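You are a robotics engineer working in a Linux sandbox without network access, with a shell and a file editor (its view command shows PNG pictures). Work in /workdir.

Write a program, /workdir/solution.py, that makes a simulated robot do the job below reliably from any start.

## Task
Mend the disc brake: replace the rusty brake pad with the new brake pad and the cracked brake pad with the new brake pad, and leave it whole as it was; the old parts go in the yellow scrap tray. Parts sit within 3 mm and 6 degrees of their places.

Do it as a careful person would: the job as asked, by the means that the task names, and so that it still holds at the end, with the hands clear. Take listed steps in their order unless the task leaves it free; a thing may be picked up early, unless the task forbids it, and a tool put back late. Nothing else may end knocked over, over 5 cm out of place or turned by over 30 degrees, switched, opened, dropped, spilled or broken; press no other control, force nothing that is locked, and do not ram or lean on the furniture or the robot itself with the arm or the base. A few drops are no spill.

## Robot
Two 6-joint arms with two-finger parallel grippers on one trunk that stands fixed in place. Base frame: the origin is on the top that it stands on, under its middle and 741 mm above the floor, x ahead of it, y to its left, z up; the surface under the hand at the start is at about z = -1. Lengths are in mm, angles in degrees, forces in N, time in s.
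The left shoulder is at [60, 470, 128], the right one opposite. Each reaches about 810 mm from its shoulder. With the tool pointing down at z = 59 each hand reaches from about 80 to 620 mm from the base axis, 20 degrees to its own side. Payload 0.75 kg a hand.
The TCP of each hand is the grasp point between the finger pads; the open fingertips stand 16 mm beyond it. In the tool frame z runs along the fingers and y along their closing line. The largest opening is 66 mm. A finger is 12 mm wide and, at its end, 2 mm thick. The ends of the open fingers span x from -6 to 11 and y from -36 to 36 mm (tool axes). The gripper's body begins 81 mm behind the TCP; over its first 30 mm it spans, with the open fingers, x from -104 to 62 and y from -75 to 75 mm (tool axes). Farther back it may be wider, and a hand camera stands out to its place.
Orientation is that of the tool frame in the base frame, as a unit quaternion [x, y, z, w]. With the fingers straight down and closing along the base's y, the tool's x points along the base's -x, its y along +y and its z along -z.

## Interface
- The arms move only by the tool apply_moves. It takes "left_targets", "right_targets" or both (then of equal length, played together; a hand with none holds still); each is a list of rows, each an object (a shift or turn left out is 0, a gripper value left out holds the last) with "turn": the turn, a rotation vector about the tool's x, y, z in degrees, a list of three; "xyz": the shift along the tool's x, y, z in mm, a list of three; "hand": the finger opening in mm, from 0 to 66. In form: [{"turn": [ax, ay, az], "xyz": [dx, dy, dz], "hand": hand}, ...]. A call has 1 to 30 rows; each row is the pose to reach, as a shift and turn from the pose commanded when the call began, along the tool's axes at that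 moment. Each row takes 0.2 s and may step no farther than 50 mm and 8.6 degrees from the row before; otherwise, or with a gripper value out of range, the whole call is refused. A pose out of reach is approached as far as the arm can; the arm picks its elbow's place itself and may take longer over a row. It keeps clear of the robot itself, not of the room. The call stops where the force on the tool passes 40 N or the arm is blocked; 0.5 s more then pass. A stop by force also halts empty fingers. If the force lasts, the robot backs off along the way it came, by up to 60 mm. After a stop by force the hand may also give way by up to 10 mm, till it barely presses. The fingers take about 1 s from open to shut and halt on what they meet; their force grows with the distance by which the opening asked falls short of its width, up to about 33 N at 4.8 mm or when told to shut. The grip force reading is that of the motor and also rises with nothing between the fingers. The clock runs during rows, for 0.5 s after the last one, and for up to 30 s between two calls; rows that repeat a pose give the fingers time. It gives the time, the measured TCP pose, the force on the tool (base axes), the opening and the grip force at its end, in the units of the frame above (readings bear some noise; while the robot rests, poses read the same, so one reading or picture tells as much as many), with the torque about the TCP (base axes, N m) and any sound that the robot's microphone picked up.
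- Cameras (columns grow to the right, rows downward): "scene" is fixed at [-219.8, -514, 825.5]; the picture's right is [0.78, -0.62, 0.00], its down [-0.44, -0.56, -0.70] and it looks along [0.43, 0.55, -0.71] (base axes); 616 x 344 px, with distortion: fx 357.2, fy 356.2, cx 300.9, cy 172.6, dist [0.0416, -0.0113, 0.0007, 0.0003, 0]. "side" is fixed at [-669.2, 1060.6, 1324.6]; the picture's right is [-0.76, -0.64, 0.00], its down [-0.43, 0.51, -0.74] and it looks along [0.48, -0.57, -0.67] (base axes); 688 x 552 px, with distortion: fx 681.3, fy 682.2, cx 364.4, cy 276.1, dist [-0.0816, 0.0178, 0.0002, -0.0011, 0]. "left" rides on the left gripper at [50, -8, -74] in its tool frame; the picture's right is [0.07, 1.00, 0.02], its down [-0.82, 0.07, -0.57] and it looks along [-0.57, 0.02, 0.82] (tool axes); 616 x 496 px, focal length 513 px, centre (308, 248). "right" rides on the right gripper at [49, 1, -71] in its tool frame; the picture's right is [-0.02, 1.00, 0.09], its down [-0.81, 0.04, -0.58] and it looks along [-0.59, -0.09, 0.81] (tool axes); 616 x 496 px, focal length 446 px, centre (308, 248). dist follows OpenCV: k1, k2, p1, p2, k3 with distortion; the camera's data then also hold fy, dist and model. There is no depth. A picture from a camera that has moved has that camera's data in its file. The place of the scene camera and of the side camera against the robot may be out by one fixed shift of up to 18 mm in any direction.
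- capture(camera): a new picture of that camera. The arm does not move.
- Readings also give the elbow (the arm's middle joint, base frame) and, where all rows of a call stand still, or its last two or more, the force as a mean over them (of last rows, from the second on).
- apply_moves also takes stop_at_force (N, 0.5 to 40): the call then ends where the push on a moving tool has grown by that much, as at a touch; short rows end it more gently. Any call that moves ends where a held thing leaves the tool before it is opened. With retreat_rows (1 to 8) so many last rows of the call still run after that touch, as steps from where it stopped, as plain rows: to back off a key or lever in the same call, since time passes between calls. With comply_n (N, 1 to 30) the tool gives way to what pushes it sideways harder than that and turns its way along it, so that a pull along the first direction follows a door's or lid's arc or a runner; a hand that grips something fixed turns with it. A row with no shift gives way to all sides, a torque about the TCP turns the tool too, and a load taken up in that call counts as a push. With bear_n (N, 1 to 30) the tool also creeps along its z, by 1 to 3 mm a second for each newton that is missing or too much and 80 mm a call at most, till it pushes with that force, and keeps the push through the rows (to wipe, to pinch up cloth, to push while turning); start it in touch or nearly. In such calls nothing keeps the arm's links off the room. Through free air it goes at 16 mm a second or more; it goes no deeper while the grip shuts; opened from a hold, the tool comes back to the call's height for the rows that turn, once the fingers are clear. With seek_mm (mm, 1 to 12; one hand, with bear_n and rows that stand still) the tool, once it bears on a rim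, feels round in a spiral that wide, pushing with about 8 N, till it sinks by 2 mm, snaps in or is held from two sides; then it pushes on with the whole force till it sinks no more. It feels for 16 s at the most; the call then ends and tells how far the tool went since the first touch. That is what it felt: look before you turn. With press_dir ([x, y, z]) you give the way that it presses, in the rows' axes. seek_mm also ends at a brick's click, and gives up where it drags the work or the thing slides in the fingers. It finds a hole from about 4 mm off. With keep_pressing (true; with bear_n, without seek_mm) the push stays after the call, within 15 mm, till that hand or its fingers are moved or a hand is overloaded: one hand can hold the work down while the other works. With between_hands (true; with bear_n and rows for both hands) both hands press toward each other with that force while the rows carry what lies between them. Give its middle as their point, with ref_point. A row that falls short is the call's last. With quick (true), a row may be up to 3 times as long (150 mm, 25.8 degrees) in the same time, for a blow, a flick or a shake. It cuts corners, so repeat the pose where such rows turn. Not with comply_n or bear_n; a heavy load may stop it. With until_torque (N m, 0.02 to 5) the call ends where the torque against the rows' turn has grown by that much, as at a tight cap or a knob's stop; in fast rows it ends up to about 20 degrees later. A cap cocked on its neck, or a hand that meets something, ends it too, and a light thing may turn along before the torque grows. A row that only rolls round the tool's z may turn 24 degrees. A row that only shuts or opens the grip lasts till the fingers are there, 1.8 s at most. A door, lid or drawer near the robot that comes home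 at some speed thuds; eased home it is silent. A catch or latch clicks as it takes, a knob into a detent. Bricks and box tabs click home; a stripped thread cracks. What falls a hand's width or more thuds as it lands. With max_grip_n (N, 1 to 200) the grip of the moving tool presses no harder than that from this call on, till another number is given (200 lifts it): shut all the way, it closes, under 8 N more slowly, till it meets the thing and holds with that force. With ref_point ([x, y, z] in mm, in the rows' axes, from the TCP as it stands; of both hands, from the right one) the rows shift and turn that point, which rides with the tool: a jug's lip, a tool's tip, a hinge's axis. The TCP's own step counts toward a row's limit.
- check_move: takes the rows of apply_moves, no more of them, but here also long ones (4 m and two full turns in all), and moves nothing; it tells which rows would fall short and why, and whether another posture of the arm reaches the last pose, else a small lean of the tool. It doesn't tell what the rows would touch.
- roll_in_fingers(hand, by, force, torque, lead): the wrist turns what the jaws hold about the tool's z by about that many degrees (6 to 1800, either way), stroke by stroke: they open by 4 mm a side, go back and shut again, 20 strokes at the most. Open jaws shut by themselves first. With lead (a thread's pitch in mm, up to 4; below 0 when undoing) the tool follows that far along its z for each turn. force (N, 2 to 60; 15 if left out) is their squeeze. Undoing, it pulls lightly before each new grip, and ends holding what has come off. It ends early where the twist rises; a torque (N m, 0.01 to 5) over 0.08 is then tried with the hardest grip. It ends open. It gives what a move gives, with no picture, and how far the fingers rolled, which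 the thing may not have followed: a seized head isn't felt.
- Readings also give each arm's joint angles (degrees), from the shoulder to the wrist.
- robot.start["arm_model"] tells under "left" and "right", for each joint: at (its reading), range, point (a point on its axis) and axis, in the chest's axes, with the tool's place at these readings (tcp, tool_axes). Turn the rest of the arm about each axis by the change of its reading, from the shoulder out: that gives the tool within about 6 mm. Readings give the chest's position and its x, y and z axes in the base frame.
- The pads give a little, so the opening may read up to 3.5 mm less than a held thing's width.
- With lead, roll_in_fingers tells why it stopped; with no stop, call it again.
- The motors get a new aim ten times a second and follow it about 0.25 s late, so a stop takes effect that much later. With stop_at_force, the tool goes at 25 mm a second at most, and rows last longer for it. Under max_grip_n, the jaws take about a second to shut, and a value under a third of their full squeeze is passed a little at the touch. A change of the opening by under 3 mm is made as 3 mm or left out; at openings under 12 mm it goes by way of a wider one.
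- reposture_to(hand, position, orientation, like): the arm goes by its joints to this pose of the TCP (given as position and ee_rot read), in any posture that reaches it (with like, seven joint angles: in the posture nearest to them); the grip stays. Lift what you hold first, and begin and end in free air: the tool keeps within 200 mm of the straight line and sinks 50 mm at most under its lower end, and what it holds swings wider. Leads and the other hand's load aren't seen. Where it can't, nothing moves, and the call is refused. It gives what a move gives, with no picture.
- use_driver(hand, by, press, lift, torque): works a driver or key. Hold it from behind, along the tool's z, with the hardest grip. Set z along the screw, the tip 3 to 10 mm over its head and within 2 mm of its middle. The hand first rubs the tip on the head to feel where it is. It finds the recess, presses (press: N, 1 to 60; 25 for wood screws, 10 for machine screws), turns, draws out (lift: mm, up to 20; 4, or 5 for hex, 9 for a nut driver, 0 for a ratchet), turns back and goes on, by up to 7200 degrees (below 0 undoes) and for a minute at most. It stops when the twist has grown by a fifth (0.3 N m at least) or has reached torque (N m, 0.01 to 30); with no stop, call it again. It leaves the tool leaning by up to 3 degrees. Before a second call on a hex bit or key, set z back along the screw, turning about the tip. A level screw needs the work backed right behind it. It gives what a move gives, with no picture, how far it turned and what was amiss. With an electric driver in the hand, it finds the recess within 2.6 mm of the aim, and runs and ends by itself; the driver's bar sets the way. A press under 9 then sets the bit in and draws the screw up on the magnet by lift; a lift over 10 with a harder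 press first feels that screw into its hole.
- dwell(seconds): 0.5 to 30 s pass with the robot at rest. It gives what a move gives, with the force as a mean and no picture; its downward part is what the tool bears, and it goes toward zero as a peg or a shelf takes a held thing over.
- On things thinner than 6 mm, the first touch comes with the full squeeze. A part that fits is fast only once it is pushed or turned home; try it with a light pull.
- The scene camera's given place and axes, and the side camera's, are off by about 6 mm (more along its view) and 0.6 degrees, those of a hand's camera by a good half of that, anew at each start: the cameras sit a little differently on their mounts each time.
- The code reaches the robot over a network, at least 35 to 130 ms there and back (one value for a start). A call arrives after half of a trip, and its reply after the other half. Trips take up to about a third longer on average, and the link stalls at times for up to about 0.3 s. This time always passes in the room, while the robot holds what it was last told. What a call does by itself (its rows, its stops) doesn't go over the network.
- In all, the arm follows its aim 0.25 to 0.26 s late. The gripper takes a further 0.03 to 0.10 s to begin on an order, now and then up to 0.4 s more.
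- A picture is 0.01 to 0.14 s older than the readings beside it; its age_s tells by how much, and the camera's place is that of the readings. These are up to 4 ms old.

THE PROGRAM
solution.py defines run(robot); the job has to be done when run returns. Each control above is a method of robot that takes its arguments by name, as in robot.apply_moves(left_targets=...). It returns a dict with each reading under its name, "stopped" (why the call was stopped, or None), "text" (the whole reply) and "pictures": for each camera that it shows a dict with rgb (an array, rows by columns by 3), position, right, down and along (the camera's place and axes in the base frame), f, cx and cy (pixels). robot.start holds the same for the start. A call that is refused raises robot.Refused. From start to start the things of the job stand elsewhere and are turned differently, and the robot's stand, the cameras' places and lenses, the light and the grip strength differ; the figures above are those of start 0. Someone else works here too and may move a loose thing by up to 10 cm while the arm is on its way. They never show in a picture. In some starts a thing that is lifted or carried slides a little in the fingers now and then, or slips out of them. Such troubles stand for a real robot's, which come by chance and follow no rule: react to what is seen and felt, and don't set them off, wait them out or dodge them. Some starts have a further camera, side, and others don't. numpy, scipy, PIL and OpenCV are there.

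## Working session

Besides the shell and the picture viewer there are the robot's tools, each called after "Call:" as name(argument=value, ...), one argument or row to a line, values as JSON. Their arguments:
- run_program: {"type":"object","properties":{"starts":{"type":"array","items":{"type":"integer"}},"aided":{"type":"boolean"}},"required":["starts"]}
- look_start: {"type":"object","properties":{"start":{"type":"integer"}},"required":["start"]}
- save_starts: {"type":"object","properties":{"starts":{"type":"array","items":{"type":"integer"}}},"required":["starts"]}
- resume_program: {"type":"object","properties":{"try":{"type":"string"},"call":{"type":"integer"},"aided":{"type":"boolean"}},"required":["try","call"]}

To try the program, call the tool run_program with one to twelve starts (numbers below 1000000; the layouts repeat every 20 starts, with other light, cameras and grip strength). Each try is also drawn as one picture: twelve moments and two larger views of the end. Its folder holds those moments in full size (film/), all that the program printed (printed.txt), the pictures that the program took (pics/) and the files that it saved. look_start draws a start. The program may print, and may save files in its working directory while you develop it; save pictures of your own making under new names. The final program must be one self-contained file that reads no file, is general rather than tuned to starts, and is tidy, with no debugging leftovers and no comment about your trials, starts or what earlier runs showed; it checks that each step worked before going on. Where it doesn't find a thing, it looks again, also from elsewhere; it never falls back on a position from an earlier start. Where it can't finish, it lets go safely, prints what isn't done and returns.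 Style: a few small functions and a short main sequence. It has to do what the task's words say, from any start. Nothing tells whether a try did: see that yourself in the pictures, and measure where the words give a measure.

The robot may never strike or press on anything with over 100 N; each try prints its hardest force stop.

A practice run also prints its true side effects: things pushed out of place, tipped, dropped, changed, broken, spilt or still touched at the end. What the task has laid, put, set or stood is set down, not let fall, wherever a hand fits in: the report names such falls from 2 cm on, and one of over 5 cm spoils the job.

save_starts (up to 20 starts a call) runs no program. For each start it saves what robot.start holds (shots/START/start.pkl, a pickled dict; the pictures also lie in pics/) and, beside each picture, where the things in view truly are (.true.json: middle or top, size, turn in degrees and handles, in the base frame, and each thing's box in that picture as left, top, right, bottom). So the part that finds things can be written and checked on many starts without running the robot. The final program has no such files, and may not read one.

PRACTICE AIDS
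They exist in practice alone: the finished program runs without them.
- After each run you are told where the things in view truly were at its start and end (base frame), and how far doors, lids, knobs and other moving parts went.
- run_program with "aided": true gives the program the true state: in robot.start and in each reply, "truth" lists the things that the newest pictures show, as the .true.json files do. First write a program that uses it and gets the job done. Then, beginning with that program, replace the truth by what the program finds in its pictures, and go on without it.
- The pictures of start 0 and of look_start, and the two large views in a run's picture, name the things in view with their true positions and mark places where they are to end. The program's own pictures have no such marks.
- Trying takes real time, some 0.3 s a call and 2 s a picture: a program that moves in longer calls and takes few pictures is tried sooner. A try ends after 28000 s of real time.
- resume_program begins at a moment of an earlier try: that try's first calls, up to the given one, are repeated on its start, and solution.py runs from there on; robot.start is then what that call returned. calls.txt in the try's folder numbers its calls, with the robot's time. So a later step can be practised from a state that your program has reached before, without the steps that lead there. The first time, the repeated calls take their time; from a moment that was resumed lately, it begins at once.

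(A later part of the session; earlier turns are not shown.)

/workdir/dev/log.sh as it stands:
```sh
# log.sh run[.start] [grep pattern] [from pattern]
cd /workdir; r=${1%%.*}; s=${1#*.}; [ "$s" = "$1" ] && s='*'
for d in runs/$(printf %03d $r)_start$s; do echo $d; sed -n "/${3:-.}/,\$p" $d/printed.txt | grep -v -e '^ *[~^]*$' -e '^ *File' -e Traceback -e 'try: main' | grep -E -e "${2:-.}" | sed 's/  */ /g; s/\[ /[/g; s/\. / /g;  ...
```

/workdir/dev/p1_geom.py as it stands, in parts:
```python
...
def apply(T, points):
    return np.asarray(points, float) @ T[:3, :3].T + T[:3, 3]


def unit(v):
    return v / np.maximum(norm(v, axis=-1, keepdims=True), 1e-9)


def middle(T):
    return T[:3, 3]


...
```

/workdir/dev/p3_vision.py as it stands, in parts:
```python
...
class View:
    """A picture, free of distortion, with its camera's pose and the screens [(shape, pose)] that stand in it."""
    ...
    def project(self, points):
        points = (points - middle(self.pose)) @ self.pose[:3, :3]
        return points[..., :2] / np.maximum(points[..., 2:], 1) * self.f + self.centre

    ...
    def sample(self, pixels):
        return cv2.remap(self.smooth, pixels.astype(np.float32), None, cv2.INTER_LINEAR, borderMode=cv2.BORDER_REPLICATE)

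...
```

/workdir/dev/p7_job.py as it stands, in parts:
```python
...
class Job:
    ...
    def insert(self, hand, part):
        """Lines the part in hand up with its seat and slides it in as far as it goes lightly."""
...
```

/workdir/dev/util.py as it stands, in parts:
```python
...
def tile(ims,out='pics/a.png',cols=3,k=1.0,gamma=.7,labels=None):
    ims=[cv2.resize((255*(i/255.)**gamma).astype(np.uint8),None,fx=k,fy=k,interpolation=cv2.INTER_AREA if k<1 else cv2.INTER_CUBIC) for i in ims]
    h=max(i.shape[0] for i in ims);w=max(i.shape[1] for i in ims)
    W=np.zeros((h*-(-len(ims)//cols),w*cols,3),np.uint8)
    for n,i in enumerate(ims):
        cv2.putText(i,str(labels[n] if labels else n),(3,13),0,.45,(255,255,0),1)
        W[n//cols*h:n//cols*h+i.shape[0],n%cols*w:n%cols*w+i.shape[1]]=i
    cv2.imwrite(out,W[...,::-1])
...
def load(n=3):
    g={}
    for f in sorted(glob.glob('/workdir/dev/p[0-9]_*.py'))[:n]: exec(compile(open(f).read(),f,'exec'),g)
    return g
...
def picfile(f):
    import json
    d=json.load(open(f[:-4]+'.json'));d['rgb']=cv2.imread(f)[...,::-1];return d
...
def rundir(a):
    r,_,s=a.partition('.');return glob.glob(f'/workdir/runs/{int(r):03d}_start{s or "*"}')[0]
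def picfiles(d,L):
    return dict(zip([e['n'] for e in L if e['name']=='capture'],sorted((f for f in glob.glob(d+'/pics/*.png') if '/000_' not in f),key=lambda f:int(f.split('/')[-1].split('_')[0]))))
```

Call:
run_program(
  starts=[7,4],
  aided=true,
)

```text
start 7: the program ran to its end; ended at 755 s after 573 calls; force stops 0; side effects: none; picture: runs/017_start7/film.png
truly, at the start (base frame, mm): new brake pad middle [160.0, -284.0, 54.0], turned -92.0 degrees; new brake pad middle [218.0, -286.0, 54.0], turned -92.0 degrees; pad pin middle [209.0, -26.0, 145.0], turned -92.0 degrees; pad cover middle [220.0, -26.0, 152.0], turned -92.0 degrees; rusty brake pad middle [207.0, -26.0, 142.0], turned -92.0 degrees; cracked brake pad middle [232.0, -27.0, 142.0], turned 88.0 degrees; yellow scrap tray top [205.0, 268.0, 3.0], turned -84.0 degrees; scrap tray middle [205.0, 268.0, 16.0], turned -84.0 degrees; leaflet middle [589.0, 263.0, 127.0], turned -87.0 degrees; brake cleaner can middle [674.0, 579.0, 99.0], turned -115.0 degrees
truly, at the end (base frame, mm): new brake pad middle [206.0, -26.0, 142.0], turned -92.0 degrees; new brake pad middle [232.0, -27.0, 142.0], turned 87.0 degrees; pad pin middle [216.0, -4.0, 141.0], turned -89.0 degrees; pad cover middle [409.0, -407.0, 16.0], turned 178.0 degrees; rusty brake pad middle [239.0, 278.0, 10.0], turned -171.0 degrees; cracked brake pad middle [173.0, 270.0, 10.0], turned 8.0 degrees; yellow scrap tray top [205.0, 268.0, 3.0], turned -84.0 degrees; scrap tray middle [205.0, 268.0, 16.0], turned -84.0 degrees; leaflet middle [589.0, 263.0, 127.0], turned -87.0 degrees

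start 4: the program ran to its end; ended at 819 s after 657 calls; force stops 0; side effects: none; picture: runs/017_start4/film.png
truly, at the start (base frame, mm): new brake pad middle [167.0, -241.0, 46.0], turned -103.0 degrees; new brake pad middle [249.0, -254.0, 46.0], turned -111.0 degrees; pad pin middle [263.0, 4.0, 138.0], turned -103.0 degrees; pad cover middle [274.0, 1.0, 145.0], turned -103.0 degrees; rusty brake pad middle [261.0, 4.0, 135.0], turned -103.0 degrees; cracked brake pad middle [286.0, -2.0, 135.0], turned 77.0 degrees; yellow scrap tray top [339.0, 255.0, -5.0], turned -114.0 degrees; scrap tray middle [339.0, 255.0, 8.0], turned -114.0 degrees; leaflet middle [572.0, 208.0, 121.0], turned -99.0 degrees; hydraulic fluid bottle middle [639.0, -171.0, 100.0], turned -108.0 degrees
truly, at the end (base frame, mm): new brake pad middle [262.0, 5.0, 135.0], turned -103.0 degrees; new brake pad middle [286.0, -1.0, 135.0], turned 76.0 degrees; pad pin middle [264.0, 4.0, 138.0], turned -103.0 degrees; pad cover middle [274.0, 1.0, 145.0], turned -103.0 degrees; rusty brake pad middle [373.0, 245.0, 2.0], turned -26.0 degrees; cracked brake pad middle [312.0, 271.0, 2.0], turned 153.0 degrees; yellow scrap tray top [339.0, 255.0, -5.0], turned -114.0 degrees; scrap tray middle [339.0, 255.0, 8.0], turned -114.0 degrees; leaflet middle [572.0, 208.0, 121.0], turned -99.0 degrees
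```

```bash
cd /workdir && bash dev/log.sh 17.7 "^ *shove|^[^0-9]|recog|grasp|inspect" "grasp new front" | cut -c1-330;  bash dev/log.sh 17.4 "Setb|Troub|END|!!|inspect|recog"
```

```text
runs/017_start7
grasp new front pad 0 5 off [0.6 0.3 2.8 -0.4 0.4 -0.3] opening 3.6 4.4
 sight [0.8 3.1 56.7 1.1 -0.2 0] 0.67 0.91
 sight [0.1 0.9 46 0.6 -0.1 -0.1] 0.67 0.90
0.0/-1.0 0.5/2.8 0.6/8.0 1.2/12.2 0.0/19.0 0.0/25.5 0.0/30.4 0.1/36.4 0.0/38.8 1.6/38.8 4.7/38.8 7.7/38.8 8.0/38.8 8.0/38.8 
341 inspect [-0.4 0.7 0 -0.1 0.1 0.5] share 0.84 413 fill 0.86 new front pad [-0.4 0.8 0 -0.1 0.1 0.5]
343 recognise [-4.9 -2.4 13.2 6.5 -2.8 -2.1] share 0.54 348 fill 0.76 pad pin 24 [369.4 -505.5 21.3] [-0 -0.4 0.9]
349 grasp [-1.1 -1.4 0.9 1 -0.4 1] share 0.43 343 
 close 0.0 0.7606204829895999
0.0/5.2 2.0/7.7 
grasp pad pin 0 5 off [-1 3.6 1 -0.8 0.1 0] opening 0.0 16.0
Setback: the pad pin was missed.
 at call 357
365 inspect [-3.1 -1.6 -2.6 -3.4 -4.3 1.3] share 0.24 539 fill 0.00 pad pin [-2.4 -1.9 -1.6 -3.3 -4.4 1.3]
367 recognise [-0.7 5.3 3.8 -1.3 -4.2 7.8] share 0.65 348 fill 0.88 pad pin 61 [372.2 -501.3 11.9] [0 -0.5 0.9]
370 grasp [0.5 -0.8 -0.5 0.1 -0.9 0.3] share 0.51 344 
 close 32.567699004209956 0.9388412017167381
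0.0/4.5 2.0/8.0 
grasp pad pin 0 5 off [1.7 4 0.9 -0.8 0.4 0.5] opening 14.7 16.0
 sight [-97.5 -0.8 -0.8 -1.8 4 2.1] 0.62 0.56
 sight [-75.8 -3.2 -0.7 -1 -0.7 -1.6] 0.66 0.73
 sight [-78.1 -0.4 0.9 0.3 -0.5 0.4] 0.60 0.65
0.0/-2.1 0.3/0.3 0.9/0.4 2.2/0.3 3.6/0.4 4.0/0.4 4.0/0.4 0.0/1.4 1.5/9.7 
 sight [-78.8 -1.4 -0.6 -0.2 -0.2 0.1] 0.64 0.67
0.0/-0.5 0.2/-0.1 1.4/-0.2 2.8/-0.2 4.0/-0.2 4.0/-0.2 0.0/2.6 1.7/10.0 
 sight [-80.7 -4.7 -1 1 0.3 -1.8] 0.61 0.74
 sight [-79.1 1 -0 -0 0 1] 0.61 0.60
0.0/-1.4 0.5/2.4 0.6/7.7 0.7/10.7 0.0/14.1 0.9/14.1 2.5/24.6 0.7/28.9 1.0/31.9 1.6/36.3 1.8/40.9 1.9/46.9 1.6/51.0 1.9/56.9 1.6/61.6 1.7/66.3 1.8/70.8 1.9/75.3 3.3/77.1 0.0/5.4 0.7/11.0 
503 inspect [1.2 -1.5 -7.2 -0.5 2.9 1.6] share 0.29 466 fill 0.63 pad pin [0.7 -1.2 -7.9 -0.5 2.9 1.6]
Setback: the pad pin is not home.
 at call 503
511 inspect [6.2 2.8 -8.5 -1.3 7.9 -0.4] share 0.33 451 fill 0.59 pad pin [4.7 2.6 -10.1 -1.5 7.9 -0.4]
513 recognise [55.4 27.7 5.3 -4.7 -1.7 1] share 0.46 352 fill 0.04 pad pin 0 [175.5 161.9 13.1] [-0.1 -0.4 0.9]
513 recognise [22.4 50.1 6 -2.2 -6 8.7] share 0.60 354 fill 0.00 pad pin 0 [193.1 162.9 13.7] [-0.2 -0.5 0.9]
515 recognise [1.3 27.2 1.8 -0.7 -0.3 6.1] share 0.39 54 fill 0.00 pad pin 0 [191.2 50.4 9.7] [-0.1 -0.5 0.9]
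515 recognise [-25.4 -4.4 0.5 1.5 6.1 9.1] share 0.69 192 fill 0.00 pad pin 0 [309.2 23.1 8.5] [-0 -0.4 0.9]
517 recognise [16.9 6.5 -0.1 1.9 2.9 -7.7] share 0.29 346 fill 0.00 pad pin 0 [147.9 35.5 8] [-0 -0.5 0.9]
517 recognise [-29.5 0.4 -4 -7.8 3.4 -5.2] share 0.45 348 fill 0.00 pad pin 0 [-53.7 -11.9 4.1] [0 -0.4 0.9]
519 recognise [-20.2 25.1 -2.6 7.4 0.4 3.2] share 0.39 347 fill 0.00 pad pin 0 [232.6 -158.6 5.3] [-0.1 -0.4 0.9]
519 recognise [21.3 -27.7 -2.4 -1.4 -0 0.9] share 0.42 355 fill 0.00 pad pin 0 [232.6 -283.1 5.5] [-0.1 -0.5 0.9]
521 recognise [-11.9 16.2 0.6 0.2 0.4 -1.6] share 0.02 351 fill 0.00 pad pin 0 [330.5 14.7 8.6] [-0 -0.5 0.9]
521 recognise [44.4 78.2 0.1 -0.7 -3.5 1.1] share 0.49 390 fill 0.00 pad pin 0 [540.3 137.5 8.1] [-0 -0.4 0.9]
523 recognise [-23 23.2 0 1.7 -0.5 -0.1] share 0.29 354 fill 0.15 pad pin 0 [229.9 183.5 8] [-0 -0.5 0.9]
523 recognise [61.1 17.7 4.9 2.2 2.6 -8.6] share 0.61 336 fill 0.19 pad pin 0 [262 332 12.9] [-0 -0.5 0.9]
Setback: the pad pin was not found.
 at call 523
 !! beyond range [77.2 35.4 11.4 -4.5 126.1 -0.1]
531 inspect [-2.9 1.2 -5.4 -0.2 2.2 1.4] share 0.29 602 fill 0.42 pad pin [-3.3 1.4 -5.9 -0.2 2.2 1.4]
533 recognise [-16 40.1 1.7 -6.4 -2.5 -5.3] share 0.34 322 fill 0.22 pad pin 0 [135.4 213.8 9.4] [-0.2 -0.5 0.8]
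533 recognise [22.7 49.2 4.7 -1.2 -6.3 6] share 0.54 354 fill 0.00 pad pin 0 [193.4 162.1 12.4] [-0.2 -0.5 0.9]
535 recognise [0.4 27.3 1.8 -0.6 -0.3 5.9] share 0.41 54 fill 0.00 pad pin 0 [190.3 50.5 9.7] [-0.1 -0.5 0.9]
535 recognise [44.5 86.9 0.9 -0 -4.1 -2.7] share 0.45 354 fill 0.09 pad pin 0 [182.3 198.1 9] [0 -0.5 0.9]
537 recognise [13.6 -11.1 -1.8 -0.9 3.9 2.7] share 0.32 364 fill 0.00 pad pin 0 [144.3 -65.3 6.2] [-0 -0.6 0.8]
537 recognise [-28.9 0.7 -6.2 -7 2.6 -5.1] share 0.48 348 fill 0.00 pad pin 0 [-53.2 -11.6 1.8] [-0 -0.4 0.9]
539 recognise [23.1 15.5 -1.2 -3.7 -0.4 5.5] share 0.39 345 fill 0.00 pad pin 0 [194.1 -157.7 6.7] [-0.1 -0.4 0.9]
539 recognise [-108.6 -7.5 -0.1 1.6 -5.8 -0.2] share 0.46 356 fill 0.00 pad pin 0 [215.9 -262.8 7.9] [-0 -0.6 0.8]
541 recognise [-0.7 5.4 0.2 0.2 0.3 -1.5] share 0.00 351 fill 0.00 pad pin 0 [411.3 -36.6 8.2] [-0.1 -0.5 0.9]
541 recognise [44.3 78 -0.1 -0.8 -3.7 1.1] share 0.51 390 fill 0.02 pad pin 0 [540.4 137.3 7.9] [-0 -0.4 0.9]
543 recognise [-13.5 31 1.5 1.2 2 6.7] share 0.34 346 fill 0.10 pad pin 0 [237.9 202.4 9.4] [-0.1 -0.5 0.9]
543 recognise [-71.6 42.8 -0.1 5 -1.9 3.3] share 0.50 356 fill 0.08 pad pin 0 [181.4 203.2 7.9] [-0 -0.4 0.9]
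Setback: the pad pin was not found.
 at call 543
 !! beyond range [77.5 31.3 20.9 -4.4 121.1 0.6]
551 inspect [6 2.5 -8.5 -1.5 7.9 -0.4] share 0.33 452 fill 0.58 pad pin [4.6 2.2 -10.2 -1.7 7.8 -0.4]
553 recognise [-1.8 -9.2 0.4 7.7 0.4 -12.7] share 0.44 230 fill 0.35 pad pin 0 [202 132.4 8.4] [-0 -0.4 0.9]
553 recognise [14.2 52.6 0.1 -6.1 -2.8 8] share 0.53 356 fill 0.00 pad pin 0 [184.9 165.2 7.9] [-0.1 -0.4 0.9]
555 recognise [-4 19.5 1.3 1.1 0.4 -3.8] share 0.35 55 fill 0.00 pad pin 0 [186.3 42.9 9.3] [-0 -0.5 0.9]
555 recognise [47.1 68.6 2.6 -3.3 -4.2 5.7] share 0.44 356 fill 0.05 pad pin 0 [186.3 169.4 10.7] [0 -0.6 0.8]
557 recognise [16 17.6 -0.1 0.9 5.5 -6.2] share 0.33 344 fill 0.00 pad pin 0 [147.1 46.7 7.8] [-0 -0.4 0.9]
557 recognise [12.3 73.4 0 4.6 -2.4 -4.6] share 0.52 356 fill 0.17 pad pin 0 [184.6 173.9 8.1] [-0 -0.4 0.9]
559 recognise [-27.8 21.8 0.6 -5.9 -2.1 2.9] share 0.41 354 fill 0.00 pad pin 0 [225.1 -161.9 8.6] [-0 -0.6 0.8]
559 recognise [20.5 -28 -0.7 -1.2 -0.7 0.1] share 0.40 356 fill 0.00 pad pin 0 [231.8 -283.3 7.2] [-0.1 -0.5 0.9]
561 recognise [22.7 -1.1 0.7 0.2 0.7 0.7] share 0.06 351 fill 0.00 pad pin 0 [426.2 -49.7 8.6] [-0.1 -0.5 0.9]
561 recognise [19.5 93.6 -1.3 -2.4 -0.4 -9.9] share 0.58 344 fill 0.00 pad pin 0 [505.2 121.4 6.5] [-0.1 -0.5 0.9]
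563 recognise [-11.2 31 0.3 5.1 1 1.9] share 0.35 314 fill 0.10 pad pin 0 [240.1 202.1 8.3] [-0 -0.4 0.9]
563 recognise [26.6 59.2 3 -2.1 5.7 3.9] share 0.50 349 fill 0.11 pad pin 0 [164.2 344.1 10.7] [-0.2 -0.5 0.9]
Setback: the pad pin was not found.
 at call 563
 !! beyond range [76.8 35.7 11.4 -4.5 125.7 -0]
571 inspect [-2.9 1.4 -5.3 -0.2 2.4 1.2] share 0.30 598 fill 0.40 pad pin [-3.3 1.5 -5.9 -0.2 2.4 1.2]
573 recognise [-0.7 -25.6 6.1 -2.4 -0.3 0.7] share 0.60 198 fill 0.49 pad pin 17 [205.2 105 14.1] [-0 -0.5 0.8]
Setback: the pad pin is out of reach.
 at call 573
 job.persist(job.install, job.right, part)
 raise Trouble(f"gave up on the {part.name}")
<run_path>.Trouble: gave up on the pad pin
END calls 573 time 755.0 cpu 65
runs/017_start4
 !! call 48 pop 
 !! call 111 pop 
175 recognise [7.8 4.1 3 0.8 0.7 4.2] share 0.78 622 fill 0.80 rusty pad 198 [366.6 246.2 5] [1 0 -0.]
219 recognise [-0.4 1.3 2.2 0.7 -0.2 3.6] share 0.69 463 fill 0.94 cracked pad 132 [306 272.3 4.1] [-1 -0 -0.]
221 recognise [-5 -4.5 1.9 -0 0 -5.3] share 0.88 396 fill 0.91 new rear pad 174 [247.1 -253.2 44.4] [-0 -0 1.]
272 inspect [0.2 0.7 0.2 -0 -0.1 -0.1] share 0.86 440 fill 0.79 new rear pad [-0 0.8 0.2 0 -0.1 -0.1]
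274 recognise [1.2 -4.1 2.3 0.1 0.1 2.3] share 0.84 431 fill 0.90 new front pad 168 [163.6 -240.1 44.8] [-0 0 1.]
336 inspect [0.5 0.8 0.2 -0 0.2 0.2] share 0.90 414 fill 0.87 new front pad [0.4 0.9 0.1 -0 0.2 0.2]
338 recognise [0.4 -2.6 -4.9 -0.5 1.2 -3.4] share 0.70 347 fill 0.92 pad pin 82 [382.9 -517.3 -4.5] [-0.1 -0.5 0.9]
 !! call 424 snap 
 !! call 427 stopped in row 2 (right hand): the arm was blocked (hand on something outside); the comman 
 !! slack 427 [-7.9 -1.1 0.5 -2.2 -0 -0.5]
 !! call 428 stopped in row 3 (right hand): the arm was blocked (hand on something outside); the comman 
 !! slack 428 [-8.3 -1 0.1 -3.2 -0 0.1]
 !! call 429 stopped in row 3 (right hand): the arm was blocked (hand on something outside); the comman 
 !! slack 429 [-9 -0.9 -0.2 -3.2 0.5 -0]
 !! call 430 stopped in row 4 (right hand): the arm was blocked (hand on something outside); the comman 
 !! slack 430 [-9.7 -0.6 -0.7 -4 0.6 0.2]
 !! call 431 stopped in row 5 (right hand): the arm was blocked (hand on something outside); the comman 
 !! slack 431 [-9.8 -1 -0.1 -3.9 0.8 0.5]
 !! call 432 stopped in row 5 (right hand): the arm was blocked (hand on something outside); the comman 
 !! slack 432 [-10.4 -0.6 -0.7 -4.3 0.5 0.6]
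 !! call 433 stopped in row 5 (right hand): the arm was blocked (hand on something outside); the comman 
 !! slack 433 [-10.8 -1.2 -0.5 -4 0.5 0.4]
 !! call 434 stopped in row 5 (right hand): the arm was blocked (hand on something outside); the comman 
 !! slack 434 [-10.9 -1.4 -1 -4.3 0.4 0.6]
441 inspect [0.6 0.3 0 -1.2 0.6 -0] share 0.73 522 fill 0.82 pad pin [0.5 0.2 -0 -1.3 0.3 -0]
443 recognise [-0.9 -0.9 -4.5 -0.6 0.2 -0.7] share 0.98 390 fill 1.00 pad cover 241 [413.3 -411.4 6.9] [0 -0 1.]
Setback: the pad cover has moved.
455 inspect [-0.8 2.2 -19.9 11.9 -4 0.1] share 0.43 385 fill 0.26 pad cover [-0.9 5.5 -18.8 12.5 -1.3 0.1]
457 recognise [41.9 29.3 6.4 1.8 2.5 13.8] share 0.45 438 fill 1.00 pad cover 0 [448 -384.7 37] [0 1 0.]
457 recognise [-30.3 37.3 -5.6 -0.4 0.1 3.4] share 0.97 390 fill 0.99 pad cover 250 [494.8 -373.8 5.8] [0 -0 1.]
 !! go left [3.2 -1.4 -1.3] 0.8907190888553098
 !! call 643 snap 
656 inspect [0.1 -0.1 0.1 0.4 -0.3 0] share 0.85 618 fill 0.92 pad cover [0.2 0.1 0.1 0.5 -0.2 0]
END calls 657 time 819.2 cpu 43
```

```bash
cd /workdir && bash dev/log.sh 17.7 "^[0-9]+ sight" "^370 grasp" | cut -c1-80; python3 - <<'E'
import sys;sys.path.insert(0,'dev')
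from util import *
d=rundir('17.7');L,F=pickle.load(open(d+'/log.pkl','rb'));P=picfiles(d,L);ims=[];lab=[]
for f in F:
    if 343<=f['n']<=470 and f['what'] in('sight','grasp','recognise'):
        k=1.7;im=cv2.resize(cv2.imread(P[f['n']])[...,::-1],None,fx=k,fy=k,interpolation=cv2.INTER_CUBIC).copy();px=(f['px']+.5)*k-.5
        for u,v in px[::2]: cv2.circle(im,(int(round(u)),int(round(v))),0,(0,255,0),-1)
        c=(px.min(0)+px.max(0))/2
        if f['what']!='sight': im=im.transpose(1,0,2).copy();c=c[::-1]
        else: c+=(40,0)
        c=np.clip(c,(250,90),np.array(im.shape[1::-1])-(250,90)).astype(int);ims.append(im[c[1]-90:c[1]+90,c[0]-250:c[0]+250]);lab.append(f['n'])
tile(ims[:15],cols=3,labels=lab,gamma=.9)
E
```

```text
runs/017_start7
383 sight [0.3 0 -1.9 1.2 5.5 0.6] share 0.62 450 
392 sight [-0.5 -2.2 0.3 1.1 -1 1] share 0.66 503 
400 sight [0 0.3 -0.3 -0.8 -0.2 -0.4] share 0.60 528 
422 sight [0.6 -1.5 -0.1 0.2 -0.1 -0.2] share 0.64 531 
446 sight [2.1 -3.8 -0.9 -0.8 -0.7 1.6] share 0.61 518 
454 sight [0.4 -0.1 0 -0.2 0.6 -0.8] share 0.61 496 
```

View /workdir/pics/a.png

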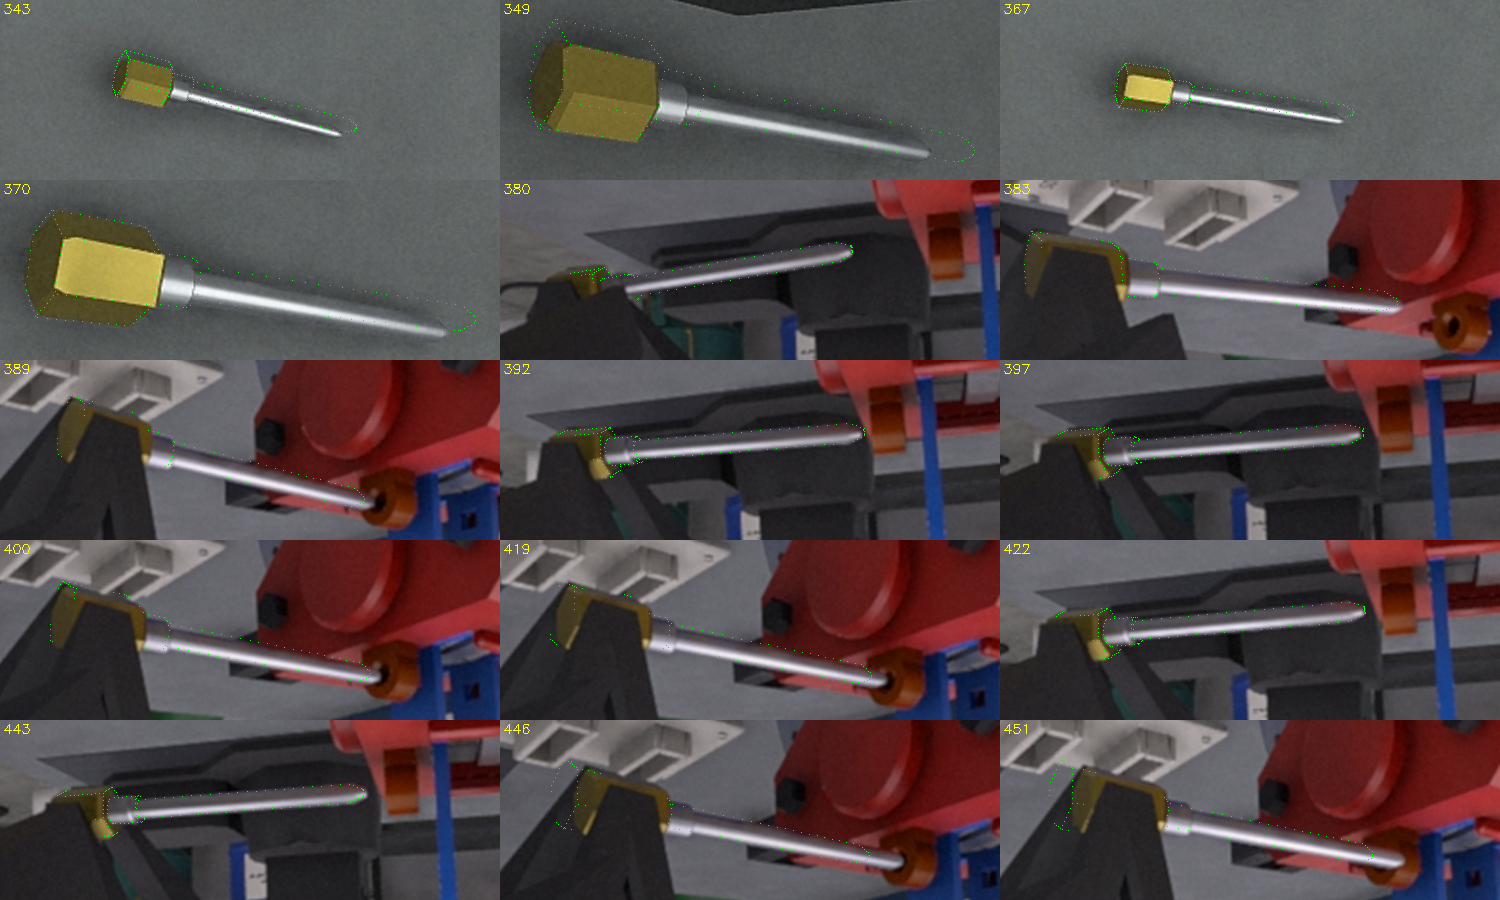

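```bash
cd /workdir && python3 - <<'E'
import sys;sys.path.insert(0,'dev')
from util import *
globals().update(load(7))
W=np.full((900,1400,3),255,np.uint8);k=0
for r,ns in (('17.7',(370,380,383,392,400,443)),('12.19',(289,309,312,316,319,371)),('17.4',(338,438,441))):
  d=rundir(r);L,F=pickle.load(open(d+'/log.pkl','rb'));P=picfiles(d,L)
  for e in L:
    if e['n'] in(289,338,370) and e['n'] in ns: print([t for t in e['r'].get('truth',[]) if t['name']=='pad pin'])
  for f in F:
    if f['n'] in ns and f['what']!='anchor':
        v=View(picfile(P[f['n']]));v.pose=f['cam'];X=f['X'];ox,oy=k%5*280,k//5*290;k+=1
        for x0,col in ((-20,(255,0,0)),(0,(0,160,0)),(25,(0,0,255))):
            A=apply(X,[(x,0,9.5) for x in np.arange(x0-5,x0+5.)]);n=unit(np.cross(X[:3,0],A.mean(0)-middle(v.pose)));n*=np.sign(n[2])
            t=np.arange(-8,8.01,.1);pr=v.sample(v.project(A[:,None]+t[None,:,None]*n)).mean(0).min(1)
            cv2.polylines(W,[np.c_[ox+140+t*16,oy+280-pr].astype(np.int32)],False,col)
        for m in range(-8,9): cv2.line(W,(ox+140+m*16,oy+280),(ox+140+m*16,oy+(20 if m==0 else 272)),(150,150,150))
        cv2.putText(W,f"{r} {f['n']}",(ox+5,oy+15),0,.5,(0,0,0))
cv2.imwrite('pics/a.png',W)
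E
```

```text
[{'name': 'pad pin', 'centre': [367.0, -509.0, 5.0], 'size': [14.0, 16.0, 98.0], 'yaw': -93.0, 'tilt': 87, 'foot_top_z': [-9.0, 18.0]}]
[{'name': 'pad pin', 'centre': [351.0, -443.0, -3.0], 'size': [14.0, 16.0, 96.0], 'yaw': -85.0, 'tilt': 87, 'foot_top_z': [-16.0, 10.0]}]
[{'name': 'pad pin', 'centre': [387.0, -515.0, -4.0], 'size': [14.0, 16.0, 98.0], 'yaw': -90.0, 'tilt': 87, 'foot_top_z': [-17.0, 10.0]}]
```

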